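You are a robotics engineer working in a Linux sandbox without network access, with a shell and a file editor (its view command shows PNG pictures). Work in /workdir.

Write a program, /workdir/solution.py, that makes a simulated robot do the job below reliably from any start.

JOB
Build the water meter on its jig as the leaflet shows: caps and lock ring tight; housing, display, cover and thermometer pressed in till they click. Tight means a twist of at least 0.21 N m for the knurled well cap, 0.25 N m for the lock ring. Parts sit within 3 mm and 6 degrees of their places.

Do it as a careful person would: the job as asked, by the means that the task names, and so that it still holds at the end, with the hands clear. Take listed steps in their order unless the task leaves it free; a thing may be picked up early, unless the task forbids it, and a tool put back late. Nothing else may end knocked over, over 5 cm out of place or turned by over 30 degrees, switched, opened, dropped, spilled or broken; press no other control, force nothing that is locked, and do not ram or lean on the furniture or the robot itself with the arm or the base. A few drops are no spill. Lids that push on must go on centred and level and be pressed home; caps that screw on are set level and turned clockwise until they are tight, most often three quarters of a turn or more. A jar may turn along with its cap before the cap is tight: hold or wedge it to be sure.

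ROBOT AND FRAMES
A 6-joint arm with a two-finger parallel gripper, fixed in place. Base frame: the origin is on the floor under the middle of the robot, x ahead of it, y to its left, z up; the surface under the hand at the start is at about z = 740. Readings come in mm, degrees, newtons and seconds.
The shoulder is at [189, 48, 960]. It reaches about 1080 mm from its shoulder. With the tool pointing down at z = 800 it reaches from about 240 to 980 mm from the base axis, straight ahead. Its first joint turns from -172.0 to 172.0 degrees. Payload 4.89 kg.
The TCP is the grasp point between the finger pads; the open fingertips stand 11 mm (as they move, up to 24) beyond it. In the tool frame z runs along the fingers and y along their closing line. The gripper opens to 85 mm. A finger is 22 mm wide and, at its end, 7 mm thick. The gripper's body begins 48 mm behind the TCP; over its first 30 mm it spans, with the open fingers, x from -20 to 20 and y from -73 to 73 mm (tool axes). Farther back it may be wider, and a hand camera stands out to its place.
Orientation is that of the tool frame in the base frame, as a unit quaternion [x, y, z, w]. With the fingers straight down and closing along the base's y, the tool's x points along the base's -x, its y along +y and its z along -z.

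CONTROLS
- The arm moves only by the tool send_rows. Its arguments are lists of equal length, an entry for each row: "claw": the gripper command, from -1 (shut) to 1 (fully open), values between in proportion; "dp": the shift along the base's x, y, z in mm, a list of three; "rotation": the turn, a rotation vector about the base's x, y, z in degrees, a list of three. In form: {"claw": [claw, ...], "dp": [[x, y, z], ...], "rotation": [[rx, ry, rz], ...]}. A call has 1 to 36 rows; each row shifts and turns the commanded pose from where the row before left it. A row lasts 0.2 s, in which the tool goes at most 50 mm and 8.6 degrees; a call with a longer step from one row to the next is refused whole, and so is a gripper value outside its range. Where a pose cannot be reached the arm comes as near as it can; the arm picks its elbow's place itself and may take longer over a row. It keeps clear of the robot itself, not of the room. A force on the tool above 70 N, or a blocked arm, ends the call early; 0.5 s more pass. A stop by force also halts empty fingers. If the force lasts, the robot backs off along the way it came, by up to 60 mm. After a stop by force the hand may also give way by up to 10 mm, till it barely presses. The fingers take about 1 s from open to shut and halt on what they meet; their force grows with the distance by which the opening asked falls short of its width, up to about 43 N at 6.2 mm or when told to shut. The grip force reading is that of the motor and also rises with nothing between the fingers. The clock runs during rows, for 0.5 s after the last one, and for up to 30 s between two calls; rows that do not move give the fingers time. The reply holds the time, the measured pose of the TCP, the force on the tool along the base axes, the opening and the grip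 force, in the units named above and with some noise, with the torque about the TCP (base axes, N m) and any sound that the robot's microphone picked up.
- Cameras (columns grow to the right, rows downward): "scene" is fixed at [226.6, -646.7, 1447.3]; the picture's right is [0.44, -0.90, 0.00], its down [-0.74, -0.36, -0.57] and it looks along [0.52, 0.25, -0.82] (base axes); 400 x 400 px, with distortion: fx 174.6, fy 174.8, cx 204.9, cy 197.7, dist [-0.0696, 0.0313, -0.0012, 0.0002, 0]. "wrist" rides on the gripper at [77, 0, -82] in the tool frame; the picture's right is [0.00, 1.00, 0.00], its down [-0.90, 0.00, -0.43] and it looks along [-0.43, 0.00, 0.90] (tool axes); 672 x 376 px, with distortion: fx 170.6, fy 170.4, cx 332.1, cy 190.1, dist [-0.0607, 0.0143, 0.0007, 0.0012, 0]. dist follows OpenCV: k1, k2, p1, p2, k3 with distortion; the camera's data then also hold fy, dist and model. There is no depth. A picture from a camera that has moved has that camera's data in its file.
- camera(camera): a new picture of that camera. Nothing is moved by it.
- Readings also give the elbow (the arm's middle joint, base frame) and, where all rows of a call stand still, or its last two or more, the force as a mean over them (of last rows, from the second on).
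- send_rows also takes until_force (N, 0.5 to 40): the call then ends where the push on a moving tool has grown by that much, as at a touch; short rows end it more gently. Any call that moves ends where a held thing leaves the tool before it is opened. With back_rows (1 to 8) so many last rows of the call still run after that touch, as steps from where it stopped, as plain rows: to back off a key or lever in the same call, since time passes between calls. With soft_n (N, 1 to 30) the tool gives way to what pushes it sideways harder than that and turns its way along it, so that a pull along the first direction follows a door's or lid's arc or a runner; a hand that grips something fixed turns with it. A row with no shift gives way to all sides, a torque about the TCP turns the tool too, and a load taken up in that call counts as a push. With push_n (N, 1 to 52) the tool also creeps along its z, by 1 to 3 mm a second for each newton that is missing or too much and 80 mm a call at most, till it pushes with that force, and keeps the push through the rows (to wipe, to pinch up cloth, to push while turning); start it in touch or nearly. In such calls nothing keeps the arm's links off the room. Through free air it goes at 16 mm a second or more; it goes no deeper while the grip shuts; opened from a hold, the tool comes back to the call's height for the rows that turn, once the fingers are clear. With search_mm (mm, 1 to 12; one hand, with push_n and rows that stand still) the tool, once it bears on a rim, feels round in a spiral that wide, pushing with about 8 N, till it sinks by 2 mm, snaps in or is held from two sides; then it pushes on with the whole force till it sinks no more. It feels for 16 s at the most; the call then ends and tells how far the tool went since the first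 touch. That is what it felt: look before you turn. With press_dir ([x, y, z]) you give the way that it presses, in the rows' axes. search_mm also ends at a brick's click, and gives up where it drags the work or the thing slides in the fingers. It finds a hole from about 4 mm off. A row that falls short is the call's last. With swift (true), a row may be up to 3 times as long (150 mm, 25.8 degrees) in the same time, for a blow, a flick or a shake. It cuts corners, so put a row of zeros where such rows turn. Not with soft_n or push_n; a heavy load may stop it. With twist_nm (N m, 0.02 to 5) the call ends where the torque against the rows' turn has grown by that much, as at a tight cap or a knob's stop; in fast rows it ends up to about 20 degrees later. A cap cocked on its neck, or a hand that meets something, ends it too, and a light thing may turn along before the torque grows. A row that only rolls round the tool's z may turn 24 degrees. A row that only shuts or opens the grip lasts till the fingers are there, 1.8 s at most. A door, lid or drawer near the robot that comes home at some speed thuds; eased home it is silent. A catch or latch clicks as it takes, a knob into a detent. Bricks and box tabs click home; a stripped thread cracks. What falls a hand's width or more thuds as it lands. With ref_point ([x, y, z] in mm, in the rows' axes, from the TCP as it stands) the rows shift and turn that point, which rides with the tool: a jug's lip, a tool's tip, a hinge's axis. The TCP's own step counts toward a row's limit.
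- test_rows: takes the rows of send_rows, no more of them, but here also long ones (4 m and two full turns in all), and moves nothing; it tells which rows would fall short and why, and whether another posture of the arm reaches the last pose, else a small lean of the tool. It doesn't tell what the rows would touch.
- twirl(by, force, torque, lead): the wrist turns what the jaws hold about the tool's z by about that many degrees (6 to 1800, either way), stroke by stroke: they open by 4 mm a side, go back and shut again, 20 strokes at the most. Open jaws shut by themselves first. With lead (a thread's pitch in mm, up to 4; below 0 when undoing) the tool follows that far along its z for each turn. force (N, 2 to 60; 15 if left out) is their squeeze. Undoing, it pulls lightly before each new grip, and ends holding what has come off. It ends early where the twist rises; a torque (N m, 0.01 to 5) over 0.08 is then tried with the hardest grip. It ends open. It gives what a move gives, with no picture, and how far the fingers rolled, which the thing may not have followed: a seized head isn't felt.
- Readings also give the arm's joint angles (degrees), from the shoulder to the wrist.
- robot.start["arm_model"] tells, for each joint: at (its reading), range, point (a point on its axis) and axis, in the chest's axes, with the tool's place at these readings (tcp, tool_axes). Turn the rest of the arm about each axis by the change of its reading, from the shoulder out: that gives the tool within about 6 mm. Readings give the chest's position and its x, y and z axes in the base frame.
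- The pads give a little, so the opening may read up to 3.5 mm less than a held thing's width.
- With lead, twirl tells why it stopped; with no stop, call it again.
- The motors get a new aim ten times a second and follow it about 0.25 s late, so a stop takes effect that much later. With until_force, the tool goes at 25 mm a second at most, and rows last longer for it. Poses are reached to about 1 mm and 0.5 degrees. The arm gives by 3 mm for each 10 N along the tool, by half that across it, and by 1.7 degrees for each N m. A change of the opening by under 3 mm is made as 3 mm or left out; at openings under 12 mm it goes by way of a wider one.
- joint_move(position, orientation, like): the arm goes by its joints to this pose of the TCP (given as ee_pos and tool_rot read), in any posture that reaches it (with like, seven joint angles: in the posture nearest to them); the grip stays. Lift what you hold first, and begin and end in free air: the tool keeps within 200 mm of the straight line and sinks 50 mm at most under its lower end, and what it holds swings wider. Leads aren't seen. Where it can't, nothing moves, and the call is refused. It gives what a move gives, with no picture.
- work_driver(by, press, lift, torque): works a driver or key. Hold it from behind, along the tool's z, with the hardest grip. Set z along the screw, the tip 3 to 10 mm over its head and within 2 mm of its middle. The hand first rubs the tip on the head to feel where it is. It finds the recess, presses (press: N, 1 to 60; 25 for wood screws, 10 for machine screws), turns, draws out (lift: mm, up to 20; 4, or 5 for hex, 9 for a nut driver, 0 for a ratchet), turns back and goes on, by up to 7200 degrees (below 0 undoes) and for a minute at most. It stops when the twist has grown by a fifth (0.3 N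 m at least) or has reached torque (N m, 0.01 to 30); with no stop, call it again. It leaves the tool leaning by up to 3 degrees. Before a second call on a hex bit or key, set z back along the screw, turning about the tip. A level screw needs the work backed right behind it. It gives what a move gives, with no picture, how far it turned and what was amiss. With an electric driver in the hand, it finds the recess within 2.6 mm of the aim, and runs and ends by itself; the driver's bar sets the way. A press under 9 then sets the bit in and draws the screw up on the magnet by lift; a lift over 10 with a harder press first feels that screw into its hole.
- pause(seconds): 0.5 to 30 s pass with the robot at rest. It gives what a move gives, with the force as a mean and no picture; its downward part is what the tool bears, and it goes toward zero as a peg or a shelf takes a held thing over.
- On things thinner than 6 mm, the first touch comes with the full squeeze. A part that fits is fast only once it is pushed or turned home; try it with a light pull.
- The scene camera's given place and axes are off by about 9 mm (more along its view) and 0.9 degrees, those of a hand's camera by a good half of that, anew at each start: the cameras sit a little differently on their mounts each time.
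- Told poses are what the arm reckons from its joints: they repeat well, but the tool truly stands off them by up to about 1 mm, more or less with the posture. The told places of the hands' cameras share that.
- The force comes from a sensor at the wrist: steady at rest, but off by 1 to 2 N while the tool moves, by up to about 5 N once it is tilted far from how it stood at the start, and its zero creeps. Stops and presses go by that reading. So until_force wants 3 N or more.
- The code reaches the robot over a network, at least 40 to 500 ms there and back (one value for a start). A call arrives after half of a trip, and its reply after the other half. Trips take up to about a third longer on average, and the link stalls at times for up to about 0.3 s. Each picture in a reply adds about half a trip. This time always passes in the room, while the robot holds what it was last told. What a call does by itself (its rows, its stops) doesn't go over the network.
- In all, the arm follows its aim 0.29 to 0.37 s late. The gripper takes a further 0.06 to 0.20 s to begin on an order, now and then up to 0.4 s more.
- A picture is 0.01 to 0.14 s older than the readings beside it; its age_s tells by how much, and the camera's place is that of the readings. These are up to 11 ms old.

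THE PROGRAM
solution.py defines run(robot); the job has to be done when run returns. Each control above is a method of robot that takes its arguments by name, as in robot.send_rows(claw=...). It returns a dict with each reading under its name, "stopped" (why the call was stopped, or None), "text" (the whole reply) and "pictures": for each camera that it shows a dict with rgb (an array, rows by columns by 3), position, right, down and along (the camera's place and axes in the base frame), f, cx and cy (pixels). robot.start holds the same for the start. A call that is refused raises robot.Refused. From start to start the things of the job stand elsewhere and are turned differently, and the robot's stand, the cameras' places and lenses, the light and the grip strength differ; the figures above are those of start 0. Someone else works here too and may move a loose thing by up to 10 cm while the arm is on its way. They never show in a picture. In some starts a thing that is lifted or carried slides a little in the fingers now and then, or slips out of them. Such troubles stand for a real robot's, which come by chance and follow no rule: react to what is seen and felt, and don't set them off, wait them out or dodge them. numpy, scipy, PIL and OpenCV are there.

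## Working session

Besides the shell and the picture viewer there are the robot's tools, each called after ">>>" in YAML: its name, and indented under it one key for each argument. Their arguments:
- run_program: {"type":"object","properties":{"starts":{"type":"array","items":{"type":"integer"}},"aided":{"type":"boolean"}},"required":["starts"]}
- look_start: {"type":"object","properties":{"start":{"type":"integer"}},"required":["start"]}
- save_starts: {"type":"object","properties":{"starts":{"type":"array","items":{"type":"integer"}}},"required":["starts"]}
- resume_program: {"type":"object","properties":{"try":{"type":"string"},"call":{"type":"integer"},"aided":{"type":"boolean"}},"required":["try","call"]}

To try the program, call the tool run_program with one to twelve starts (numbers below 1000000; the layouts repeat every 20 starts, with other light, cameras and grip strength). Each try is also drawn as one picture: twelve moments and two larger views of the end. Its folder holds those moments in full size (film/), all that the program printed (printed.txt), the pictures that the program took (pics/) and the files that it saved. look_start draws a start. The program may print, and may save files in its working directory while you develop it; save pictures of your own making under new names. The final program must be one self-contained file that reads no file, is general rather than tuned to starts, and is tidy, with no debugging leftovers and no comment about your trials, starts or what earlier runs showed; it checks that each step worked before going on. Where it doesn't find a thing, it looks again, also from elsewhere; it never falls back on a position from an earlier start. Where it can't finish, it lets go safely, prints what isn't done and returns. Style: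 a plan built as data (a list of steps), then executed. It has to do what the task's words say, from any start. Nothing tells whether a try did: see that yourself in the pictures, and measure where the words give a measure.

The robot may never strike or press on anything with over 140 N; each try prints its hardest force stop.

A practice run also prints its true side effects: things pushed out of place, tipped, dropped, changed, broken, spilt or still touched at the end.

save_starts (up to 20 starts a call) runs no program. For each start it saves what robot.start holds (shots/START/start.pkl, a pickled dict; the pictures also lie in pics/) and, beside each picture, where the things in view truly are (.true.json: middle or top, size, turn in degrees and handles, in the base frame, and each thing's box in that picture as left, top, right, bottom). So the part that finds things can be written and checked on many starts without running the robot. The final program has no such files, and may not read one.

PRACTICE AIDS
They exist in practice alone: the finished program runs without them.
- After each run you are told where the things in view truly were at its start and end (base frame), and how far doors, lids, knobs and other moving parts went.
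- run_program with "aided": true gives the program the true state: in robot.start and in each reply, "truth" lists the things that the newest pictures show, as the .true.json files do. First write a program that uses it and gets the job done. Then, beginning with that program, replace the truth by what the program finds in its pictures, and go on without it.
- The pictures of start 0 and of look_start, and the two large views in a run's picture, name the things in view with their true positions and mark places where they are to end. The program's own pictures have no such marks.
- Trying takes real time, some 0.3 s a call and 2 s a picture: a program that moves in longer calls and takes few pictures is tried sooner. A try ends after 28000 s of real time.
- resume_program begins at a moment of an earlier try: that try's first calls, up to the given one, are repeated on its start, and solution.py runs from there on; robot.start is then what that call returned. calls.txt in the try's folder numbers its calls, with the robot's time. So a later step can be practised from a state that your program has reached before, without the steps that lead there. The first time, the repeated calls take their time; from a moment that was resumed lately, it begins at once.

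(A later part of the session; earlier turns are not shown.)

>>> run_program:
  starts: [300,301,302,303,304,305,306,307,308,309,310,311]
  aided: false

```text
start 300: the program ran to its end; ended at 926 s after 421 calls; force stops 0; side effects: none; picture: runs/022_start300/film.png
truly, at the start (base frame, mm): mesh strainer middle [765.0, -237.0, 763.0], turned 34.0 degrees; non-return cartridge middle [814.0, -144.0, 763.0], turned -62.0 degrees; measuring chamber middle [698.0, -52.0, 763.0], turned -89.0 degrees; impeller middle [800.0, -98.0, 771.0], turned -8.0 degrees; drive magnet middle [340.0, -431.0, 748.0], turned -34.0 degrees; bowl seal middle [782.0, -1.0, 752.0], turned -138.0 degrees; sealing bell middle [900.0, -139.0, 759.0], turned 39.0 degrees; shield ring middle [342.0, -505.0, 750.0], turned 55.0 degrees; lithium cell middle [331.0, -559.0, 757.0], turned 44.0 degrees; lithium cell middle [471.0, -413.0, 753.0], turned 48.0 degrees; meter circuit board middle [263.0, -547.0, 759.0], turned -136.0 degrees; knurled well cap middle [865.0, -72.0, 755.0], turned -118.0 degrees; knurled well cap middle [792.0, -203.0, 755.0], turned 45.0 degrees; lock ring middle [648.0, -121.0, 756.0], turned -138.0 degrees; head housing middle [414.0, -574.0, 763.0], turned -136.0 degrees; display block middle [475.0, -488.0, 752.0], turned 98.0 degrees
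truly, at the end (base frame, mm): knurled well cap middle [672.0, -332.0, 796.0], turned -128.0 degrees; knurled well cap middle [593.0, -411.0, 796.0], turned -70.0 degrees; lock ring middle [632.0, -371.0, 806.0], turned -129.0 degrees; head housing middle [632.0, -371.0, 839.0], turned -135.0 degrees; display block middle [632.0, -372.0, 862.0], turned -135.0 degrees; head cover middle [632.0, -371.0, 856.0], turned -134.0 degrees; plug-in thermometer middle [575.0, -428.0, 803.0], turned -129.0 degrees; meter body jig middle [632.0, -371.0, 771.0], turned -135.0 degrees; wet parts tray middle [771.0, -124.0, 745.0], turned -138.0 degrees; head parts tray middle [359.0, -538.0, 748.0], turned -136.0 degrees
sealing bell: it is not where it was
The water meter is built.

start 301: the program ran to its end; ended at 953 s after 425 calls; force stops 0; side effects: none; picture: runs/022_start301/film.png
truly, at the start (base frame, mm): mesh strainer middle [859.0, -109.0, 763.0], turned 153.0 degrees; non-return cartridge middle [602.0, -33.0, 759.0], turned -100.0 degrees; measuring chamber middle [740.0, -84.0, 763.0], turned -132.0 degrees; impeller middle [813.0, 32.0, 771.0], turned 117.0 degrees; drive magnet middle [472.0, -295.0, 748.0], turned -31.0 degrees; sealing bell middle [739.0, 40.0, 759.0], turned -132.0 degrees; shield ring middle [426.0, -199.0, 746.0], turned 56.0 degrees; lithium cell middle [315.0, -470.0, 757.0], turned 142.0 degrees; lithium cell middle [271.0, -313.0, 753.0], turned -156.0 degrees; meter circuit board middle [299.0, -401.0, 759.0], turned -135.0 degrees; knurled well cap middle [863.0, -21.0, 755.0], turned -58.0 degrees; knurled well cap middle [628.0, 49.0, 751.0], turned 61.0 degrees; lock ring middle [678.0,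 -27.0, 756.0], turned -132.0 degrees; head housing middle [461.0, -438.0, 763.0], turned -135.0 degrees; display block middle [345.0, -296.0, 752.0], turned -135.0 degrees; head cover middle [387.0, -489.0, 764.0], turned -135.0 degrees
truly, at the end (base frame, mm): knurled well cap middle [673.0, -190.0, 796.0], turned -53.0 degrees; knurled well cap middle [593.0, -269.0, 796.0], turned 82.0 degrees; lock ring middle [633.0, -230.0, 806.0], turned -140.0 degrees; head housing middle [633.0, -230.0, 839.0], turned -135.0 degrees; display block middle [632.0, -230.0, 862.0], turned -135.0 degrees; head cover middle [633.0, -230.0, 856.0], turned -135.0 degrees; plug-in thermometer middle [576.0, -287.0, 803.0], turned -152.0 degrees; meter body jig middle [633.0, -230.0, 771.0], turned -135.0 degrees; head parts tray middle [394.0, -391.0, 748.0], turned -135.0 degrees; wet parts tray middle [801.0, -17.0, 745.0], turned -132.0 degrees
sealing bell: it is not where it was
The water meter is built.

start 302: the program ran to its end; ended at 1004 s after 412 calls; force stops 0; side effects: none; picture: runs/022_start302/film.png
truly, at the start (base frame, mm): mesh strainer middle [855.0, -152.0, 763.0], turned 140.0 degrees; non-return cartridge middle [864.0, -102.0, 763.0], turned -38.0 degrees; measuring chamber middle [775.0, -156.0, 763.0], turned -103.0 degrees; impeller middle [812.0, -60.0, 771.0], turned -140.0 degrees; drive magnet middle [543.0, -398.0, 744.0], turned 120.0 degrees; bowl seal middle [800.0, 42.0, 752.0], turned -130.0 degrees; sealing bell middle [813.0, -224.0, 759.0], turned 20.0 degrees; shield ring middle [425.0, -465.0, 750.0], turned -122.0 degrees; lithium cell middle [555.0, -572.0, 753.0], turned -7.0 degrees;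 lithium cell middle [396.0, -328.0, 753.0], turned -71.0 degrees; meter circuit board middle [334.0, -507.0, 759.0], turned -135.0 degrees; knurled well cap middle [873.0, -12.0, 755.0], turned -139.0 degrees; knurled well cap middle [748.0, -20.0, 755.0], turned 12.0 degrees; lock ring middle [684.0, -96.0, 756.0], turned -130.0 degrees; head housing middle [503.0, -519.0, 763.0], turned -152.0 degrees; display block middle [472.0, -407.0, 752.0], turned -2.0 degrees
truly, at the end (base frame, mm): knurled well cap middle [629.0, -375.0, 796.0], turned -118.0 degrees; knurled well cap middle [708.0, -296.0, 796.0], turned 2.0 degrees; lock ring middle [669.0, -335.0, 806.0], turned -136.0 degrees; head housing middle [669.0, -335.0, 839.0], turned -135.0 degrees; display block middle [669.0, -335.0, 862.0], turned -135.0 degrees; head cover middle [669.0, -335.0, 856.0], turned -135.0 degrees; plug-in thermometer middle [611.0, -393.0, 803.0], turned 160.0 degrees; meter body jig middle [669.0, -335.0, 771.0], turned -135.0 degrees; wet parts tray middle [806.0, -81.0, 745.0], turned -130.0 degrees; head parts tray middle [430.0, -496.0, 748.0], turned -135.0 degrees
The water meter is built.

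start 303: the program ran to its end; ended at 1067 s after 428 calls; force stops 0; side effects: none; picture: runs/022_start303/film.png
truly, at the start (base frame, mm): mesh strainer middle [721.0, -226.0, 763.0], turned 91.0 degrees; non-return cartridge middle [702.0, -156.0, 763.0], turned -170.0 degrees; measuring chamber middle [621.0, -163.0, 763.0], turned -138.0 degrees; impeller middle [688.0, -103.0, 771.0], turned -138.0 degrees; drive magnet middle [265.0, -571.0, 748.0], turned -62.0 degrees; bowl seal middle [700.0, 20.0, 752.0], turned -138.0 degrees; sealing bell middle [632.0, -40.0, 759.0], turned -138.0 degrees; shield ring middle [356.0, -342.0, 746.0], turned 126.0 degrees; lithium cell middle [351.0, -435.0, 757.0], turned -5.0 degrees; lithium cell middle [276.0, -388.0, 757.0], turned 130.0 degrees; meter circuit board middle [199.0, -560.0, 759.0], turned -125.0 degrees; knurled well cap middle [755.0, -24.0, 755.0], turned 28.0 degrees; knurled well cap middle [774.0, -132.0, 755.0], turned 114.0 degrees; lock ring middle [565.0, -100.0, 756.0], turned -138.0 degrees; head housing middle [353.0, -558.0, 763.0], turned -125.0 degrees; display block middle [269.0, -312.0, 748.0], turned -130.0 degrees
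truly, at the end (base frame, mm): knurled well cap middle [488.0, -375.0, 796.0], turned -93.0 degrees; knurled well cap middle [567.0, -296.0, 796.0], turned 107.0 degrees; lock ring middle [528.0, -335.0, 806.0], turned 167.0 degrees; head housing middle [528.0, -335.0, 839.0], turned -135.0 degrees; display block middle [528.0, -336.0, 862.0], turned -135.0 degrees; head cover middle [528.0, -335.0, 856.0], turned -135.0 degrees; plug-in thermometer middle [470.0, -393.0, 803.0], turned -165.0 degrees; meter body jig middle [528.0, -335.0, 771.0], turned -135.0 degrees; wet parts tray middle [689.0, -102.0, 745.0], turned -138.0 degrees; head parts tray middle [292.0, -533.0, 748.0], turned -125.0 degrees
The water meter is built.

start 304: the program ran to its end; ended at 303 s after 104 calls; force stops 1, the hardest at 70 N; side effects: none; picture: runs/022_start304/film.png
truly, at the start (base frame, mm): mesh strainer middle [881.0, -300.0, 759.0], turned 152.0 degrees; measuring chamber middle [752.0, -221.0, 763.0], turned 31.0 degrees; impeller middle [810.0, -247.0, 771.0], turned 61.0 degrees; drive magnet middle [338.0, -471.0, 748.0], turned -59.0 degrees; bowl seal middle [821.0, -14.0, 752.0], turned -135.0 degrees; sealing bell middle [776.0, -119.0, 759.0], turned 106.0 degrees; shield ring middle [493.0, -528.0, 750.0], turned -102.0 degrees; lithium cell middle [465.0, -393.0, 753.0], turned -44.0 degrees; lithium cell middle [266.0, -536.0, 757.0], turned 148.0 degrees; meter circuit board middle [302.0, -585.0, 759.0], turned -133.0 degrees; knurled well cap middle [991.0, -172.0, 751.0], turned -162.0 degrees; knurled well cap middle [938.0, -119.0, 755.0], turned 128.0 degrees; lock ring middle [869.0, -162.0, 756.0], turned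 -61.0 degrees; head housing middle [455.0, -604.0, 763.0], turned -133.0 degrees; display block middle [507.0, -424.0, 748.0], turned -35.0 degrees; head cover middle [393.0, -670.0, 764.0], turned -133.0 degrees
truly, at the end (base frame, mm): non-return cartridge middle [868.0, -250.0, 763.0], turned 133.0 degrees; measuring chamber middle [752.0, -221.0, 763.0], turned 31.0 degrees; impeller middle [810.0, -247.0, 771.0], turned 61.0 degrees; drive magnet middle [338.0, -471.0, 748.0], turned -59.0 degrees; bowl seal middle [821.0, -14.0, 752.0], turned -135.0 degrees; sealing bell middle [776.0, -119.0, 759.0], turned 106.0 degrees; shield ring middle [493.0, -528.0, 750.0], turned -102.0 degrees; lithium cell middle [465.0, -393.0, 753.0], turned -44.0 degrees; lithium cell middle [266.0, -536.0, 757.0], turned 148.0 degrees; meter circuit board middle [302.0, -585.0, 759.0], turned -133.0 degrees; knurled well cap middle [991.0, -172.0, 751.0], turned -162.0 degrees; knurled well cap middle [938.0, -119.0, 755.0], turned 128.0 degrees; lock ring middle [869.0, -162.0, 756.0], turned -61.0 degrees; head housing middle [455.0, -604.0, 763.0], turned -133.0 degrees; display block middle [507.0, -424.0, 748.0], turned -35.0 degrees; head cover middle [393.0, -670.0, 764.0], turned -133.0 degrees
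Stopped: the arm was stopped (stopped in row 14: the force on the tool passed its limit at 70 N (the readings are from after the stop); the commanded pose is now the measured one).
Not done: mesh strainer, non-return cartridge, knurled well cap, knurled well cap, measuring chamber, impeller, bowl seal, drive magnet, sealing bell, lock ring, shield ring, head housing, lithium cell, lithium cell, meter circuit board, display block, plug-in thermometer, head cover

start 305: the program ran to its end; ended at 1070 s after 488 calls; force stops 0; side effects: none; picture: runs/022_start305/film.png
truly, at the start (base frame, mm): mesh strainer middle [903.0, -52.0, 763.0], turned 80.0 degrees; non-return cartridge middle [810.0, -125.0, 763.0], turned 36.0 degrees; measuring chamber middle [876.0, -140.0, 763.0], turned -38.0 degrees; impeller middle [1061.0, -141.0, 767.0], turned -121.0 degrees; drive magnet middle [537.0, -451.0, 748.0], turned -84.0 degrees; bowl seal middle [908.0, 42.0, 752.0], turned -138.0 degrees; sealing bell middle [841.0, -19.0, 759.0], turned -138.0 degrees; shield ring middle [596.0, -463.0, 750.0], turned -147.0 degrees; lithium cell middle [573.0, -424.0, 757.0], turned 71.0 degrees; lithium cell middle [704.0, -479.0, 753.0], turned 117.0 degrees; meter circuit board middle [435.0, -549.0, 759.0], turned -135.0 degrees; knurled well cap middle [934.0, -102.0, 755.0], turned 143.0 degrees; knurled well cap middle [1001.0, -54.0, 755.0], turned 142.0 degrees; lock ring middle [775.0, -80.0, 756.0], turned -138.0 degrees; head housing middle [608.0, -593.0, 763.0], turned -50.0 degrees; display block middle [465.0, -449.0, 752.0], turned -19.0 degrees
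truly, at the end (base frame, mm): knurled well cap middle [778.0, -296.0, 796.0], turned 150.0 degrees; knurled well cap middle [699.0, -376.0, 796.0], turned 165.0 degrees; lock ring middle [739.0, -336.0, 806.0], turned -141.0 degrees; head housing middle [739.0, -336.0, 839.0], turned 45.0 degrees; display block middle [739.0, -336.0, 862.0], turned -135.0 degrees; head cover middle [739.0, -336.0, 856.0], turned -135.0 degrees; plug-in thermometer middle [682.0, -393.0, 803.0], turned -179.0 degrees; meter body jig middle [739.0, -336.0, 771.0], turned -135.0 degrees; wet parts tray middle [898.0, -81.0, 745.0], turned -137.0 degrees; head parts tray middle [531.0, -539.0, 748.0], turned -135.0 degrees
head housing: it slipped out of the fingers
meter circuit board: it slipped out of the fingers
The water meter is built.

start 306: the program ran to its end; ended at 847 s after 400 calls; force stops 0; side effects: none; picture: runs/022_start306/film.png
truly, at the start (base frame, mm): non-return cartridge middle [805.0, -43.0, 763.0], turned 129.0 degrees; measuring chamber middle [739.0, -57.0, 763.0], turned -128.0 degrees; impeller middle [761.0, 11.0, 771.0], turned -40.0 degrees; drive magnet middle [366.0, -337.0, 748.0], turned 137.0 degrees; bowl seal middle [785.0, 137.0, 752.0], turned -128.0 degrees; sealing bell middle [717.0, 79.0, 759.0], turned 80.0 degrees; shield ring middle [504.0, -351.0, 750.0], turned 45.0 degrees; lithium cell middle [469.0, -240.0, 753.0], turned -97.0 degrees; lithium cell middle [251.0, -335.0, 753.0], turned 71.0 degrees; meter circuit board middle [299.0, -421.0, 759.0], turned -133.0 degrees; knurled well cap middle [843.0, 68.0, 755.0], turned -27.0 degrees; knurled well cap middle [906.0, 58.0, 755.0], turned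 -92.0 degrees; lock ring middle [673.0, -5.0, 756.0], turned -128.0 degrees; head housing middle [448.0, -421.0, 763.0], turned -8.0 degrees; display block middle [346.0, -380.0, 752.0], turned -53.0 degrees; head cover middle [391.0, -505.0, 764.0], turned -133.0 degrees
truly, at the end (base frame, mm): knurled well cap middle [672.0, -191.0, 796.0], turned -37.0 degrees; knurled well cap middle [593.0, -270.0, 796.0], turned -92.0 degrees; lock ring middle [633.0, -231.0, 806.0], turned -135.0 degrees; head housing middle [633.0, -231.0, 839.0], turned 45.0 degrees; display block middle [633.0, -230.0, 862.0], turned -135.0 degrees; head cover middle [633.0, -231.0, 856.0], turned -135.0 degrees; plug-in thermometer middle [576.0, -288.0, 803.0], turned -90.0 degrees; meter body jig middle [633.0, -231.0, 771.0], turned -135.0 degrees; wet parts tray middle [795.0, 14.0, 745.0], turned -128.0 degrees; head parts tray middle [394.0, -406.0, 748.0], turned -133.0 degrees
The water meter is built.

start 307: the program ran to its end; ended at 922 s after 432 calls; force stops 0; side effects: none; picture: runs/022_start307/film.png
truly, at the start (base frame, mm): mesh strainer middle [803.0, -105.0, 763.0], turned 138.0 degrees; non-return cartridge middle [787.0, 72.0, 763.0], turned 145.0 degrees; measuring chamber middle [719.0, -71.0, 763.0], turned -162.0 degrees; impeller middle [743.0, -165.0, 771.0], turned 133.0 degrees; drive magnet middle [383.0, -356.0, 748.0], turned 145.0 degrees; bowl seal middle [768.0, 118.0, 752.0], turned -138.0 degrees; sealing bell middle [707.0, 34.0, 759.0], turned 155.0 degrees; shield ring middle [439.0, -386.0, 750.0], turned -126.0 degrees; lithium cell middle [267.0, -321.0, 753.0], turned -93.0 degrees; lithium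 cell middle [317.0, -479.0, 757.0], turned -121.0 degrees; meter circuit board middle [253.0, -464.0, 759.0], turned -135.0 degrees; knurled well cap middle [796.0, 27.0, 755.0], turned -52.0 degrees; knurled well cap middle [859.0, -8.0, 755.0], turned 149.0 degrees; lock ring middle [634.0, -2.0, 756.0], turned -138.0 degrees; head housing middle [405.0, -489.0, 763.0], turned -135.0 degrees; display block middle [414.0, -306.0, 750.0], turned 80.0 degrees
truly, at the end (base frame, mm): knurled well cap middle [637.0, -225.0, 796.0], turned -47.0 degrees; knurled well cap middle [558.0, -305.0, 796.0], turned 171.0 degrees; lock ring middle [598.0, -265.0, 806.0], turned -144.0 degrees; head housing middle [598.0, -265.0, 839.0], turned -135.0 degrees; display block middle [598.0, -265.0, 862.0], turned -135.0 degrees; head cover middle [598.0, -265.0, 856.0], turned -135.0 degrees; plug-in thermometer middle [540.0, -322.0, 803.0], turned -161.0 degrees; meter body jig middle [598.0, -265.0, 771.0], turned -135.0 degrees; wet parts tray middle [757.0, -5.0, 745.0], turned -138.0 degrees; head parts tray middle [349.0, -453.0, 748.0], turned -135.0 degrees; water meter leaflet middle [792.0, -353.0, 873.0], turned -133.0 degrees
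sealing bell: it is not where it was
The water meter is built.

start 308: the program ran to its end; ended at 1078 s after 498 calls; force stops 0; side effects: none; picture: runs/022_start308/film.png
truly, at the start (base frame, mm): mesh strainer middle [848.0, -278.0, 759.0], turned -45.0 degrees; non-return cartridge middle [691.0, -35.0, 759.0], turned 23.0 degrees; measuring chamber middle [862.0, -182.0, 763.0], turned -80.0 degrees; impeller middle [811.0, -148.0, 771.0], turned -72.0 degrees; drive magnet middle [394.0, -510.0, 748.0], turned 100.0 degrees; bowl seal middle [784.0, -24.0, 752.0], turned -135.0 degrees; sealing bell middle [658.0, -130.0, 759.0], turned 80.0 degrees; shield ring middle [490.0, -550.0, 750.0], turned -140.0 degrees; lithium cell middle [332.0, -393.0, 747.0], turned 39.0 degrees; lithium cell middle [328.0, -521.0, 757.0], turned -65.0 degrees; meter circuit board middle [280.0, -555.0, 759.0], turned -140.0 degrees; knurled well cap middle [742.0, -100.0, 755.0], turned 46.0 degrees; knurled well cap middle [902.0, -143.0, 755.0], turned -135.0 degrees; lock ring middle [721.0, -220.0, 756.0], turned 17.0 degrees; head housing middle [429.0, -594.0, 763.0], turned -140.0 degrees; display block middle [458.0, -419.0, 750.0], turned 28.0 degrees
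truly, at the end (base frame, mm): knurled well cap middle [672.0, -332.0, 796.0], turned 34.0 degrees; knurled well cap middle [593.0, -410.0, 796.0], turned 79.0 degrees; lock ring middle [633.0, -371.0, 806.0], turned 28.0 degrees; head housing middle [633.0, -371.0, 839.0], turned -135.0 degrees; display block middle [633.0, -372.0, 862.0], turned -135.0 degrees; head cover middle [633.0, -371.0, 856.0], turned -135.0 degrees; plug-in thermometer middle [575.0, -428.0, 803.0], turned -40.0 degrees; meter body jig middle [633.0, -371.0, 771.0], turned -135.0 degrees; wet parts tray middle [779.0, -147.0, 745.0], turned -135.0 degrees; head parts tray middle [376.0, -554.0, 748.0], turned -140.0 degrees
The water meter is built.

start 309: the program ran to its end; ended at 2062 s after 838 calls; force stops 0; side effects: none; picture: runs/022_start309/film.png
truly, at the start (base frame, mm): mesh strainer middle [945.0, -140.0, 763.0], turned 42.0 degrees; non-return cartridge middle [769.0, -66.0, 759.0], turned -72.0 degrees; measuring chamber middle [855.0, -241.0, 763.0], turned 123.0 degrees; impeller middle [942.0, -242.0, 771.0], turned -143.0 degrees; drive magnet middle [429.0, -500.0, 748.0], turned 97.0 degrees; bowl seal middle [914.0, -27.0, 752.0], turned -132.0 degrees; sealing bell middle [864.0, -124.0, 759.0], turned 142.0 degrees; shield ring middle [527.0, -512.0, 750.0], turned 12.0 degrees; lithium cell middle [456.0, -472.0, 757.0], turned 102.0 degrees; lithium cell middle [376.0, -474.0, 757.0], turned -94.0 degrees; meter circuit board middle [368.0, -594.0, 759.0], turned -124.0 degrees; knurled well cap middle [980.0, -106.0, 755.0], turned 74.0 degrees; knurled well cap middle [1041.0, -156.0, 755.0], turned -170.0 degrees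; lock ring middle [793.0, -161.0, 756.0], turned -132.0 degrees; head housing middle [522.0, -588.0, 763.0], turned -124.0 degrees; display block middle [510.0, -353.0, 748.0], turned 108.0 degrees
truly, at the end (base frame, mm): sealing bell middle [702.0, -368.0, 822.0], turned 97.0 degrees; shield ring middle [702.0, -368.0, 826.0], turned 29.0 degrees; lithium cell middle [721.0, -388.0, 837.0], turned 125.0 degrees; lithium cell middle [683.0, -348.0, 837.0], turned 103.0 degrees; meter circuit board middle [368.0, -594.0, 759.0], turned -124.0 degrees; knurled well cap middle [662.0, -408.0, 796.0], turned 96.0 degrees; knurled well cap middle [742.0, -329.0, 796.0], turned -170.0 degrees; lock ring middle [702.0, -368.0, 806.0], turned -121.0 degrees; head housing middle [702.0, -368.0, 839.0], turned -136.0 degrees; display block middle [510.0, -353.0, 748.0], turned 108.0 degrees; head cover middle [472.0, -663.0, 764.0], turned -124.0 degrees; meter body jig middle [702.0, -368.0, 771.0], turned -135.0 degrees; head parts tray middle [460.0, -565.0, 748.0], turned -124.0 degrees; wet parts tray middle [916.0, -150.0, 745.0], turned -132.0 degrees
lithium cell: it is not where it was
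lithium cell: it is not in its seat
lithium cell: it is not in its seat
lithium cell: it is not in its seat
lithium cell: it is not in its seat
lithium cell: it is not in its seat
lithium cell: it is not in its seat
lithium cell: the lithium cell is nowhere in sight
lithium cell: the lithium cell is nowhere in sight
Stopped: the lithium cell could not be fitted.
Not done: lithium cell, meter circuit board, display block, plug-in thermometer, head cover

start 310: the program ran to its end; ended at 1026 s after 442 calls; force stops 0; side effects: none; picture: runs/022_start310/film.png
truly, at the start (base frame, mm): mesh strainer middle [738.0, -187.0, 763.0], turned -178.0 degrees; non-return cartridge middle [715.0, -279.0, 759.0], turned 142.0 degrees; measuring chamber middle [656.0, -167.0, 763.0], turned 150.0 degrees; impeller middle [627.0, -107.0, 771.0], turned 112.0 degrees; drive magnet middle [422.0, -354.0, 744.0], turned 76.0 degrees; bowl seal middle [734.0, 37.0, 752.0], turned -139.0 degrees; sealing bell middle [712.0, -72.0, 759.0], turned -156.0 degrees; shield ring middle [446.0, -450.0, 750.0], turned 97.0 degrees; lithium cell middle [273.0, -423.0, 757.0], turned -144.0 degrees; lithium cell middle [375.0, -401.0, 757.0], turned -38.0 degrees; meter circuit board middle [229.0, -490.0, 759.0], turned -139.0 degrees; knurled well cap middle [616.0, -38.0, 755.0], turned 145.0 degrees; knurled well cap middle [765.0, -130.0, 755.0], turned -155.0 degrees; lock ring middle [835.0, -80.0, 756.0], turned 35.0 degrees; head housing middle [380.0, -524.0, 763.0], turned -139.0 degrees; display block middle [373.0, -283.0, 748.0], turned 9.0 degrees
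truly, at the end (base frame, mm): knurled well cap middle [523.0, -340.0, 796.0], turned 16.0 degrees; knurled well cap middle [602.0, -260.0, 796.0], turned -142.0 degrees; lock ring middle [562.0, -300.0, 806.0], turned 26.0 degrees; head housing middle [562.0, -300.0, 839.0], turned -135.0 degrees; display block middle [563.0, -299.0, 862.0], turned -135.0 degrees; head cover middle [562.0, -300.0, 856.0], turned -135.0 degrees; plug-in thermometer middle [505.0, -357.0, 803.0], turned -135.0 degrees; meter body jig middle [562.0, -300.0, 771.0], turned -135.0 degrees; wet parts tray middle [722.0, -85.0, 745.0], turned -138.0 degrees; head parts tray middle [325.0, -485.0, 748.0], turned -139.0 degrees
shield ring: it slipped out of the fingers
The water meter is built.

start 311: the program ran to its end; ended at 862 s after 393 calls; force stops 0; side effects: none; picture: runs/022_start311/film.png
truly, at the start (base frame, mm): non-return cartridge middle [719.0, -74.0, 763.0], turned 49.0 degrees; measuring chamber middle [674.0, -38.0, 763.0], turned -134.0 degrees; impeller middle [765.0, 11.0, 771.0], turned -152.0 degrees; drive magnet middle [283.0, -437.0, 748.0], turned -44.0 degrees; bowl seal middle [739.0, 169.0, 752.0], turned -132.0 degrees; sealing bell middle [678.0, 103.0, 759.0], turned -132.0 degrees; shield ring middle [457.0, -307.0, 750.0], turned 170.0 degrees; lithium cell middle [325.0, -255.0, 757.0], turned -107.0 degrees; lithium cell middle [434.0, -482.0, 753.0], turned -66.0 degrees; meter circuit board middle [264.0, -366.0, 759.0], turned -135.0 degrees; knurled well cap middle [782.0, 125.0, 755.0], turned -32.0 degrees; knurled well cap middle [831.0, 57.0, 755.0], turned 16.0 degrees; lock ring middle [617.0, 36.0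, 756.0], turned -132.0 degrees; head housing middle [416.0, -390.0, 763.0], turned -135.0 degrees; display block middle [383.0, -167.0, 750.0], turned 73.0 degrees; head cover middle [352.0, -454.0, 764.0], turned -135.0 degrees
truly, at the end (base frame, mm): knurled well cap middle [558.0, -234.0, 796.0], turned -31.0 degrees; knurled well cap middle [637.0, -155.0, 796.0], turned 5.0 degrees; lock ring middle [598.0, -194.0, 806.0], turned -139.0 degrees; head housing middle [598.0, -194.0, 839.0], turned -135.0 degrees; display block middle [598.0, -194.0, 862.0], turned -135.0 degrees; head cover middle [598.0, -194.0, 856.0], turned -135.0 degrees; plug-in thermometer middle [541.0, -252.0, 803.0], turned 180.0 degrees; meter body jig middle [598.0, -194.0, 771.0], turned -135.0 degrees; wet parts tray middle [740.0, 46.0, 745.0], turned -132.0 degrees; head parts tray middle [359.0, -355.0, 748.0], turned -135.0 degrees
The water meter is built.
```

```bash
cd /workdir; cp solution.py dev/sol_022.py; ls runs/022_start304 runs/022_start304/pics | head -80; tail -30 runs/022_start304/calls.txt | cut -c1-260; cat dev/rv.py
```

```text
runs/022_start304:
calls.txt
film
film.png
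pics
printed.txt
solution.py

runs/022_start304/pics:
000_scene.json
000_scene.png
000_wrist.json
000_wrist.png
002_wrist.json
002_wrist.png
006_wrist.json
006_wrist.png
008_wrist.json
008_wrist.png
011_wrist.json
011_wrist.png
013_wrist.json
013_wrist.png
016_wrist.json
016_wrist.png
018_wrist.json
018_wrist.png
021_wrist.json
021_wrist.png
023_wrist.json
023_wrist.png
026_wrist.json
026_wrist.png
028_wrist.json
028_wrist.png
031_wrist.json
031_wrist.png
033_wrist.json
033_wrist.png
036_wrist.json
036_wrist.png
039_wrist.json
039_wrist.png
042_wrist.json
042_wrist.png
046_wrist.json
046_wrist.png
049_wrist.json
049_wrist.png
051_wrist.json
051_wrist.png
054_wrist.json
054_wrist.png
058_wrist.json
058_wrist.png
060_wrist.json
060_wrist.png
064_wrist.json
064_wrist.png
068_wrist.json
068_wrist.png
070_wrist.json
070_wrist.png
073_wrist.json
073_wrist.png
076_wrist.json
076_wrist.png
078_wrist.json
078_wrist.png
081_wrist.json
081_wrist.png
084_wrist.json
084_wrist.png
086_wrist.json
086_wrist.png
088_wrist.json
088_wrist.png
091_wrist.json
091_wrist.png
093_wrist.json
75 239.5 s camera
76 248.1 s send_rows
77 248.4 s camera
78 251.2 s send_rows
79 251.5 s camera
80 254.1 s send_rows
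81 254.4 s camera
82 256.9 s send_rows
83 257.3 s camera
84 260.0 s send_rows
85 260.4 s camera
86 265.3 s send_rows
87 265.7 s camera
88 268.2 s send_rows
89 268.5 s camera
90 271.1 s send_rows
91 271.4 s camera
92 274.0 s send_rows
93 274.3 s camera
94 276.8 s send_rows
95 277.2 s camera
96 281.6 s send_rows
97 287.3 s send_rows
98 287.6 s camera
99 291.6 s send_rows
100 291.9 s camera
101 293.5 s send_rows
102 296.9 s send_rows
103 298.3 s send_rows
104 302.5 s send_rows
"""views of a try: load(run,start) -> dict n->View ; CLI: rv.py run start size n:kind ... (crops with the logged fits)"""
from vt import *
import sys,glob,json,re
KN={k.name:k for k in vars(S).values() if isinstance(k,Kind)}
def folder(run,start): return glob.glob(f'/workdir/runs/{int(run):03d}_start{start}')[0]
class Try:
    def __init__(s,run,start):
        s.d=folder(run,start); m=pickle.load(open(s.d+'/meta.pkl','rb')); s.cam=Camera(); s.cam.mount=Pose(*m['mount']); s.meta={e['n']:e for e in m['meta']}; s.jig=Pose(*m['jig'])
        s.files=sorted(f for f in glob.glob(s.d+'/pics/*_wrist.png') if not f.endswith('/000_wrist.png')); s.files.sort(key=lambda f:int(f.split('/')[-1].split('_')[0]))
        s.files=dict(zip(sorted(s.meta),s.files[-len(s.meta):] if len(s.files)>len(s.meta)+3 else s.files))
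    def view(s,n):
        f=s.files[n]; d=json.load(open(f[:-3]+'json')); d['rgb']=cv2.imread(f)[:,:,::-1].copy()
        v=View(d,s.cam,None,s.meta[n]['width']); v.hand=v.told@TOLD_MOUNT.inverse; v.raw=d['rgb']; v.tag=s.meta[n]['tag']; v.n=n; return v
    def scene(s,k=0):
        import tr
        class F: pass
        F.arm=F(); F.arm.wrist_camera=Camera(); tr.restore(S,F,sorted(glob.glob(s.d+'/state_*.pkl'))[k]); return F.scene
    def crop(s,n,size=100,px=220):
        v=s.view(n); fits=[(KN[k],Pose(p,R) if base else v.hand@Pose(p,R)) for k,p,R,base in s.meta[n]['fits'][:1]]
        P=fits[0][1](Z*fits[0][0].height/2) if fits else v.hand((0,0,60))
        return label(crop(v,P,size,size/px,fits,up=Z),f'{n} {v.tag}')
if __name__=='__main__':
    t=Try(*sys.argv[1:3]); pat=sys.argv[4]
    ns=[n for n,e in t.meta.items() if re.search(pat,f'#{n} '+e['tag'])]
    size=float(sys.argv[3])
    ims=[t.crop(n,size) if size else label(t.view(n).raw.copy(),f'{n} {t.meta[n]["tag"]}') for n in ns]
    dl.save('a.png',dl.grid(ims,min(len(ims),6 if size else 2)))
```

View /workdir/runs/022_start304/film.png

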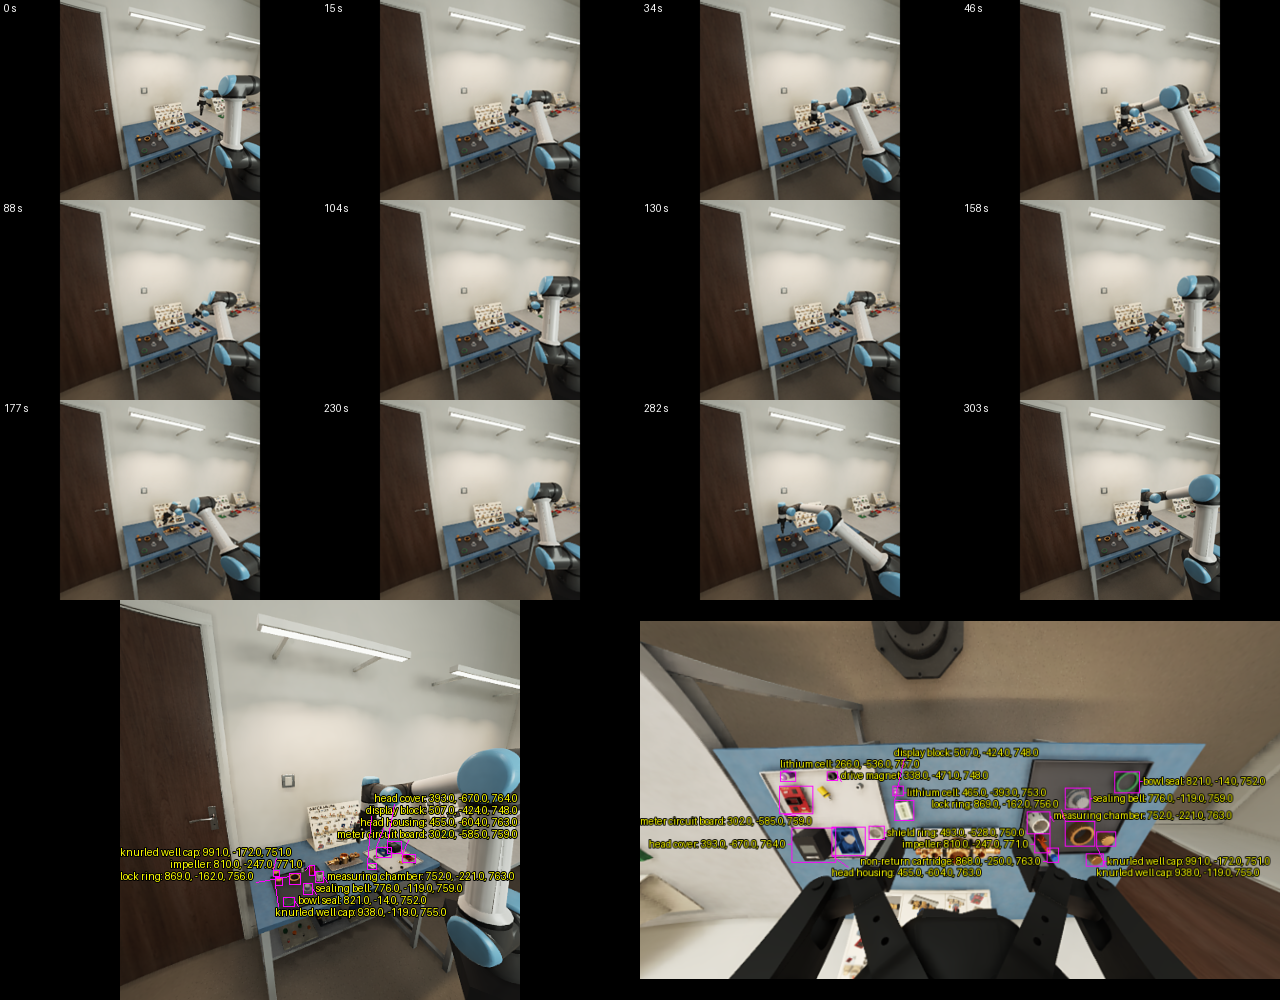

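```bash
cd /workdir/dev; cat src/e_arm.py; ls ../runs/022_start304/pics | tail -12; ls ../runs/022_start304/film; cat ../runs/022_start304/pics/100_wrist.json
```

```text
# ---------------------------------------------------------------- the arm

FINGERS_DOWN = np.diag([-1.0, 1.0, -1.0])
TOLD_MOUNT = Pose((77, 0, -82), turn(Y * -25.47) @ turn(Z * 90))
SHOULDER = np.array([60, 0, 960])
REACH = (190, 800)          # from the shoulder to the forearm's end


def pointing(yaw, tilt=0):
    """A hand orientation: yaw 0 has the camera on the -x side, and a positive tilt lowers it."""
    return turn(Z * yaw) @ turn(Y * -tilt) @ FINGERS_DOWN


def yaw_and_lean(R):
    """Splits a hand orientation into a turn about the vertical and a lean that follows it."""
    axis = np.cross(-Z, R[:, 2])
    lean = unit(axis) * angle_between(-Z, R[:, 2])
    return heading((turn(-lean) @ R @ FINGERS_DOWN)[:, 0]), lean


class Posture:
    """How the arm stands for a pose of the hand: its first and last joint, and the wrist's links."""

    def __init__(self, hand):
        wrist = hand(Z * -242)
        out = wrist - SHOULDER
        self.swing = heading(out) - np.degrees(np.arcsin(133.3 / max(np.hypot(*out[:2]), 134)))
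        across = turn(Z * self.swing) @ Y
        link = unit(np.cross(hand.R[:, 2], across))
        self.roll = angle_between(-link, hand.R[:, 0])
        self.joints = np.array([wrist, wrist - 100 * link, wrist - 100 * link - 133.3 * across])
        self.stretch = np.linalg.norm(self.joints[-1] - SHOULDER)


class Arm:
    """Moves the hand and keeps the newest readings."""

    def __init__(self, robot):
        self.robot = robot
        self.wrist_camera = Camera()
        self.clicked = self.holding = False
        self.note(robot.start)
        self.aim, self.opening, self.idle_force = self.pose, self.width, 0

    def note(self, reading):
        self.reading = reading
        self.pose = Pose(reading["ee_pos"], Rotation.from_quat(reading["tool_rot"]).as_matrix())
        self.width, self.roll = reading["width"], reading["joint angles"][6]
        self.clicked |= any(sound in reading["text"].partition("heard")[2] for sound in ("snap", "click"))

    @staticmethod
    def path(start, goal, step):
        """Poses from start to goal, turning the way that keeps the last joint within its range."""
        (yaw, lean), (last_yaw, last_lean) = yaw_and_lean(start.R), yaw_and_lean(goal.R)
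        turning = wrap(last_yaw - yaw)
        if abs(turning) > 15:
            swing, last_swing = Posture(start).swing, Posture(goal).swing
            turning = last_swing + wrap(last_yaw - last_swing) - swing - wrap(yaw - swing)
        angle = abs(turning) + np.linalg.norm(last_lean - lean)
        count = int(np.ceil(max(np.linalg.norm(goal.p - start.p) / step, angle / 8, 1)))
        return [Pose(start.p + s * (goal.p - start.p),
                     turn(lean + s * (last_lean - lean)) @ pointing(yaw + s * turning))
                for s in np.arange(1, count + 1) / count]

    def send(self, poses, **options):
        """Runs through the poses, a row each. Tells whether something stopped it early."""
        for first in range(0, len(poses), 36):
            chain = [self.aim, *poses[first:first + 36]]
            try:
                self.note(self.robot.send_rows(
                    claw=[float(np.clip(self.opening / 42.5 - 1, -1, 1))] * (len(chain) - 1),
                    dp=[(b.p - a.p).tolist() for a, b in zip(chain, chain[1:])],
                    rotation=[turn_of(b.R @ a.R.T).tolist() for a, b in zip(chain, chain[1:])], **options))
            except self.robot.Refused as refusal:
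                raise Trouble(f"a move was refused ({refusal})")
            self.aim = chain[-1]
            if self.reading["stopped"] or "out of reach" in self.reading["text"]:
                self.aim = self.pose
                if self.holding and "left the tool" in (self.reading["stopped"] or ""):
                    self.holding = False
                    raise Trouble("it slipped out of the fingers")
                return True
        return False

    def follow(self):
        """Draws the reckoned aim toward the measured pose, so that errors don't add up."""
        miss = self.pose.p - self.aim.p
        share = 0.6 if np.linalg.norm(miss) < 1.2 else 1
        self.aim = self.aim.turned(0.5 * turn_of(self.pose.R @ self.aim.R.T), self.aim.p) + share * miss

    def move(self, *goals):
        poses = []
        for goal in goals:
            poses += self.path(poses[-1] if poses else self.aim, goal, 40)
        if self.send(poses + poses[-1:]):
            if "out of reach" in self.reading["text"]:
                raise OutOfReach("it is out of the arm's reach")
            raise Trouble(f"the arm was stopped ({self.reading['stopped']})")
        self.follow()
        self.idle_force = self.reading["ft_force"][2]

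    def feel(self, shift, force=4, step=2):
        """Moves until it touches something with that force. Tells whether it did."""
        return self.send(self.path(self.aim, self.aim + shift, step), until_force=force)

    def push(self, force, rows=8, **options):
        self.send([self.aim] * rows, push_n=float(np.clip(force + self.idle_force, 1, 52)),
                  press_dir=[0, 0, -1], **options)
        self.aim = self.pose

    def grip(self, opening):
        self.opening = opening
        self.send([self.aim] * 3)

    def open(self, more):
        self.holding = False
        self.grip(self.width + more)
        self.follow()

    def look(self):
        view = View(self.robot.camera(camera="wrist")["pictures"]["wrist"], self.wrist_camera, width=self.width)
        view.hand = view.told @ TOLD_MOUNT.inverse
        return view
111_wrist.json
111_wrist.png
113_wrist.json
113_wrist.png
115_wrist.json
115_wrist.png
117_wrist.json
117_wrist.png
121_wrist.json
121_wrist.png
123_wrist.json
123_wrist.png
00_0s.png
01_15s.png
02_34s.png
03_46s.png
04_88s.png
05_104s.png
06_130s.png
07_158s.png
08_177s.png
09_230s.png
10_282s.png
11_303s.png
{"position": [723.6, -80.9, 929.5], "right": [0.9076, -0.4198, 0.0003], "down": [-0.3785, -0.8181, 0.433], "along": [-0.1815, -0.3932, -0.9013], "f": 170.6, "cx": 332.1, "cy": 190.1, "fy": 170.4, "dist": [-0.0607, 0.0143, 0.0007, 0.0012, 0], "model": "radial", "age_s": 0.097}
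```

```bash
cd /workdir/dev; cat mock.py tr.py
```

```text
"""smoke test: mock.py run start [bearings] -- replays the nearest recorded pictures"""
import sys,os,glob,json,cv2,numpy as np,time
sys.path.insert(0,'/workdir/dev')
import S,tr
from S import *
d=glob.glob(f'/workdir/runs/{int(sys.argv[1]):03d}_start{sys.argv[2]}')[0]
def pic(f):
    p=json.load(open(f[:-3]+'json')); p['rgb']=cv2.imread(f)[:,:,::-1].copy(); return p
files=sorted(glob.glob(d+'/pics/*_wrist.png')); J=[json.load(open(f[:-3]+'json')) for f in files]
H=[Pose(j['position'],Rotation.from_matrix(np.array([j['right'],j['down'],j['along']]).T).as_matrix())@TOLD_MOUNT.inverse for j in J]
class R:
    class Refused(Exception): pass
    def __init__(s):
        s.pose=H[0]; s.w=85; s.t=0; s.k=0; s.start=s.read(); s.start['pictures']=dict(wrist=pic(files[0]),scene=pic(files[0].replace('wrist','scene')))
    def read(s,stop=None,text=''):
        return {'ee_pos':s.pose.p.tolist(),'tool_rot':Rotation.from_matrix(s.pose.R).as_quat().tolist(),'width':s.w,'joint angles':[0]*6+[float(wrap(Posture(s.pose).swing-yaw_and_lean(s.pose.R)[0]))],'text':text,'stopped':stop,'ft_force':[0,0,0],'ft_torque':[0,0,0.7],'clock':s.t}
    def send_rows(s,claw,dp,rotation,**o):
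        assert len(dp)<=36; s.t+=1
        for a,b in zip(dp,rotation):
            assert np.linalg.norm(a)<=50 and np.linalg.norm(b)<=24,(a,b)
            s.pose=Pose(s.pose.p+a,turn(np.array(b))@s.pose.R)
        w=(claw[-1]+1)*42.5
        if o.get('push_n',0)>17 and o.get('push_n',0)<21: s.pose=s.pose-2*Z
        s.w=w+4 if 0<w<s.w-3 and len(dp)==3 else s.w if w==0 or (len(dp)!=3 and abs(w+4-s.w)<.1) else w
        return s.read('stopped by: touch' if 'until_force' in o or 'twist_nm' in o and np.random.rand()<.3 else None,'heard: snap' if o.get('push_n',0)>20 else '')
    def camera(s,camera):
        k=np.argmin([np.linalg.norm(h.p-s.pose.p)+np.linalg.norm(turn_of(h.R@s.pose.R.T)) +3*abs(i-s.k-1) for i,h in enumerate(H)]); s.k=k
        return dict(s.read(),pictures={'wrist':pic(files[k])})
w=f'/tmp/mock/x_start{sys.argv[2]}'; os.makedirs(w,exist_ok=True); os.chdir(w); os.system('rm -f *')
t0=time.time(); tr.runner(plan=(lambda s,P:[]) if 'bearings' in sys.argv else None,drops=.15*('drops' in sys.argv))(R()); print(sys.argv[1:],round(time.time()-t0),'s', open('error.txt').read()[-1500:] if os.path.exists('error.txt') else '')
"""Tracing harness: runs the built program (S.py) and logs to trace.txt / meta.pkl in the try's folder."""
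import resource,sys,os,time,pickle,functools,traceback
import numpy as np
np.set_printoptions(precision=1,suppress=True,linewidth=250)
def install(S,robot):
    out=open('trace.txt','w',buffering=1); st=dict(depth=0,r=robot.start,n=0,tag='',F=None,truth=[],meta=[],over=[]); t0=time.time()
    def log(*a): print(' '*st['depth']+' '.join(map(str,a)),file=out)
    def fr(): return st['F'].scene.frame if st['F'] and st['F'].scene else S.Pose()
    def fmt(x,base=True):
        if isinstance(x,S.Find): return f'<{x.kind.name} {x.score:.2f} {fmt(x.pose,base)}>'
        if isinstance(x,S.Pose):
            if not base: return f'{x.p} rot{S.turn_of(x.R@st["F"].held.R.T)}'
            q=fr().inverse@x; return f'{q.p} y{q.yaw:.0f} t{q.tilt:.1f}'
        if isinstance(x,S.Move):
            if not x.grasp: return 'none'
            h=lambda s:f'lean{S.angle_between(s.hand.R[:,2],-S.Z):.0f} yaw{S.wrap(S.yaw_and_lean(s.hand.R)[0]+45):.0f} +{s.opening-x.grasp.width:.0f}'
            return f'c{x.cost:.1f} g{x.grasp.cost:.1f} w{x.grasp.width} [{h(x.pick)}]->[{h(x.place)}]'
        if type(x) is tuple: return ' '.join(fmt(y,base) for y in x)
        return str(x)
    class Spy:
        Refused=robot.Refused; start=robot.start
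        def __getattr__(s,n):
            def f(**kw):
                if n=='camera' and not st['F'].load and st['r']['clock']>st.get('until',1e9): log('!! TOO LONG'); raise TooLong()
                r=getattr(robot,n)(**kw); st['n']+=1
                if n=='camera':
                    st['truth']=r.get('truth') or []; F=st['F']
                    st['meta'].append(dict(n=st['n'],tag=st['tag'],width=st['r']['width'],truth=st['truth'],fits=[]))
                    k=st.get('kind')
                    tt=[f"{fr().inverse(t['centre'])[:2]}{np.array(t['foot_top_z'])-740} y{S.wrap(t['yaw']+135):.0f} t{t['tilt']}" for t in st['truth'] if k and t['name']==k.name]
                    log(f'#{st["n"]} pic',*(['TRUE']+tt if tt else []))
                else:
                    st['r']=r; o={k:v for k,v in kw.items() if k not in('claw','dp','rotation','press_dir')}
                    ex=[l[:110] for l in r['text'].split('\n') if l.startswith('heard') or 'reach' in l or 'search' in l or 'felt' in l or 'sank' in l]
                    log(f'#{st["n"]} t{r["clock"]} {len(kw["dp"])}r',*[f'{k}={v:.3g}' for k,v in o.items()],fr().inverse(r['ee_pos']),'F',np.array(r['ft_force']),'Tz',r['ft_torque'][2],'w',r['width'],'q',round(r['joint angles'][6]),('STOP '+r['stopped'][11:62]) if r['stopped'] else '',*ex)
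                return r
            return f
    def wrap(cls,name,enter=True,show=False,base=True):
        g=getattr(cls,name)
        @functools.wraps(g)
        def f(self,*a,**k):
            if isinstance(self,S.Scout): st['F']=self
            old=st['tag']
            if name=='install': st['kind']=a[0].kind; log('==',a[0].kind.name,f'real {time.time()-t0:.0f} cpu {time.process_time():.0f} rss {resource.getrusage(0).ru_maxrss>>10}')
            elif enter: log(name); st['tag']=(st.get('kind') and st['kind'].name.split()[-1] or '')+' '+name
            st['depth']+=1
            try: r=g(self,*a,**k)
            except S.Trouble as e:
                if not getattr(e,'seen',0): log('!!',e); e.seen=1
                raise
            finally: st['depth']-=1; st['tag']=old
            if show: log(name,'->',fmt(r,base))
            if isinstance(r,S.Find) and st['meta']: st['meta'][-1]['fits'].append((r.kind.name,r.pose.p,r.pose.R,base))
            if name=='take_bearings':
                m=self.arm.wrist_camera.mount; log('jig',self.scene.jig.pose.p,self.scene.jig.pose.yaw,'mount',m.p,S.turn_of(m.R).round(2),'leaflet',fmt(self.scene.leaflet.pose))
                for p in self.scene.parts: log('part',p.kind.name,fmt(p.pose))
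            if name=='allow_for_slide': log('slide?',round(a[0],1),'held',self.held.p); st['meta'][-1]['fits'].append((self.load.kind.name,self.held.p,self.held.R,False))
            if name in('lower',): log('height',round(self.load_height(a[0]),1))
            if name in('take_bearings','install'): dump()
            return r
        setattr(cls,name,f)
    def dump():
        F=st['F']; m=F.arm.wrist_camera.mount
        pickle.dump(dict(meta=st['meta'],mount=(m.p,m.R),jig=F.scene and (F.scene.jig.pose.p,F.scene.jig.pose.R)),open('meta.pkl','wb'))
        if F.scene:
            th=lambda L:[(t.kind.name,t.kind.solids,t.pose and (t.pose.p,t.pose.R),t.seated) for t in L]
            pickle.dump(dict(mount=(m.p,m.R),jig=(F.scene.jig.pose.p,F.scene.jig.pose.R),trays=th(F.scene.trays),fixtures=th([S.Thing(S.LEAFLET,F.scene.leaflet.pose@S.Pose(S.X*-60))]*2+F.scene.stands if F.scene.leaflet.pose else []),parts=th(F.scene.parts)),open(f'state_{st["n"]:04d}.pkl','wb'))
    for n in('take_bearings','look_round','search','search_bench'): wrap(S.Scout,n)
    for n in('install','pick','lower','insert','park','screw','click','check','stand_clear'): wrap(S.Fitter,n)
    wrap(S.Fitter,'enter_socket'); wrap(S.Fitter,'shove')
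    for n in('plan','sight_in_seat','tighten'): wrap(S.Fitter,n,False,True)
    wrap(S.Fitter,'allow_for_slide')
    j=S.Scene.judged
    def judged(self,kind,pose,views,slack,without=None):
        r=j(self,kind,pose,views,slack,without)
        if without is not None and st['tag'].endswith('pick'):
            log('hover',fmt(r),'moved',r.pose.p-pose.p,*(['print',round(S.print_contrast(kind,r.pose,views),3)] if kind.marks else [])); st['meta'][-1]['fits'].append((kind.name,r.pose.p,r.pose.R,True))
        return r
    S.Scene.judged=judged
    asg=S.Scene.assign
    def assign(self,finds,least):
        before={id(p) for p in self.parts if p.pose}; asg(self,finds,least)
        got=[p for p in self.parts if p.pose and id(p) not in before]
        log(f'assign>{least:.2f}',*[f'{p.kind.name.split()[-1]}:{[f.score for f in finds if f.pose is p.pose][0]:.2f}' for p in got])
        if len({f.kind for f in finds})==1:
            for f in sorted(finds,key=lambda f:-f.score)[:3]: log('   ',fmt(f))
    S.Scene.assign=assign
    return Spy(),st,dump
def restore(S,F,path):
    d=pickle.load(open(path,'rb')); K={k.name:k for k in vars(S).values() if isinstance(k,S.Kind)}
    F.arm.wrist_camera.mount=S.Pose(*d['mount']); F.scene=S.Scene(S.Pose(*d['jig'])@S.Pose((0,60,0)))
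    th=lambda L:[S.Thing(K.get(n) or S.Kind(n,sol),p and S.Pose(*p),seated) for n,sol,p,seated in L]
    F.scene.trays,fx,F.scene.parts=th(d['trays']),th(d['fixtures']),th(d['parts']); F.scene.stands=fx[2:]
    if fx: F.scene.leaflet.pose=fx[0].pose@S.Pose(S.X*60)
class TooLong(Exception): pass
def runner(plan=None,state=None,extra=None,drops=0,cap=0):
    """plan: function(start, PLAN) -> steps to do; state: a state file to take up from"""
    def run(robot):
        import S
        start=int(os.getcwd().split('start')[-1].split('/')[0]); link={'F':None}
        class Link(dict):
            def __getitem__(s,k): return st[k]
        spy,st,dump=install(S,dropper(robot,Link(),S,start,drops) if drops else robot)
        try:
            if extra and start in extra:
                F=S.Fitter(spy); st['F']=F; F.take_bearings([s.kind for s in S.PLAN]); extra[start](F,st)
            elif plan or state:
                F=S.Fitter(spy); st['F']=F
                if state: restore(S,F,state)
                else: F.take_bearings([s.kind for s in S.PLAN])
                for step in (plan(start,S.PLAN) if plan else S.PLAN[sum(p.seated for p in F.scene.parts):]): F.install(step)
                F.stand_clear()
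            elif cap:
                F=S.Fitter(spy); st['F']=F; F.take_bearings([s.kind for s in S.PLAN])
                for step in S.PLAN:
                    st['until']=st['r']['clock']+cap
                    try: F.install(step)
                    except (S.Trouble,TooLong) as e:
                        print('FAILED',step.kind.name,repr(e)); st['until']=1e9; dump(); F.free_hand()
                        if step.kind not in (S.STRAINER,S.CARTRIDGE,S.CAP,S.CELL,S.THERMOMETER,S.MAGNET,S.SHIELD): break
                        F.scene.parts.remove(max((p for p in F.scene.parts if p.kind is step.kind and not p.seated),key=lambda p:len(p.lost_at)))
                st['until']=1e9; F.stand_clear()
            else: S.run(spy)
        except Exception as e:
            open('error.txt','w').write(traceback.format_exc()); print('CRASH',repr(e)[:100])
        finally:
            if st['F']: dump()
    return run
def dropper(robot,st,S,seed,share=.5,only=None):
    """Recovery practice: lets go of a part once at a random point of its way, and reports it as the robot would."""
    rng=np.random.default_rng(seed); plan={}; send=robot.send_rows
    def rows(**kw):
        F=st['F']; part=F and F.load
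        if part and F.arm.holding and set(kw)=={'claw','dp','rotation'} and kw['claw'][0]>-1:
            length=np.cumsum(np.linalg.norm(kw['dp'],axis=1))
            if id(part) not in plan:
                way=np.linalg.norm((F.arm.pose.p-F.scene.jig.pose.p)[:2])+70
                plan[id(part)]=rng.uniform(25,way) if (rng.random()<share if not only else part.kind.name in only) else np.inf
            if plan[id(part)]<length[-1]:
                i=int(np.searchsorted(length,plan[id(part)])); plan[id(part)]=np.inf; n=min(len(length),i+4); c=kw['claw'][0]
                send(claw=[c]*i+[min(1,c+9/42.5)]*(n-i),dp=kw['dp'][:n],rotation=kw['rotation'][:n])
                r=dict(send(claw=[c]*2,dp=[[0,0,0]]*2,rotation=[[0,0,0]]*2)); r['stopped']=f'stopped in row {i}: the held thing left the tool (practice drop)'
                return r
            plan[id(part)]-=length[-1]
        return send(**kw)
    class R:
        Refused=robot.Refused; start=robot.start; send_rows=staticmethod(rows)
        def __getattr__(s,n): return getattr(robot,n)
    return R()
```

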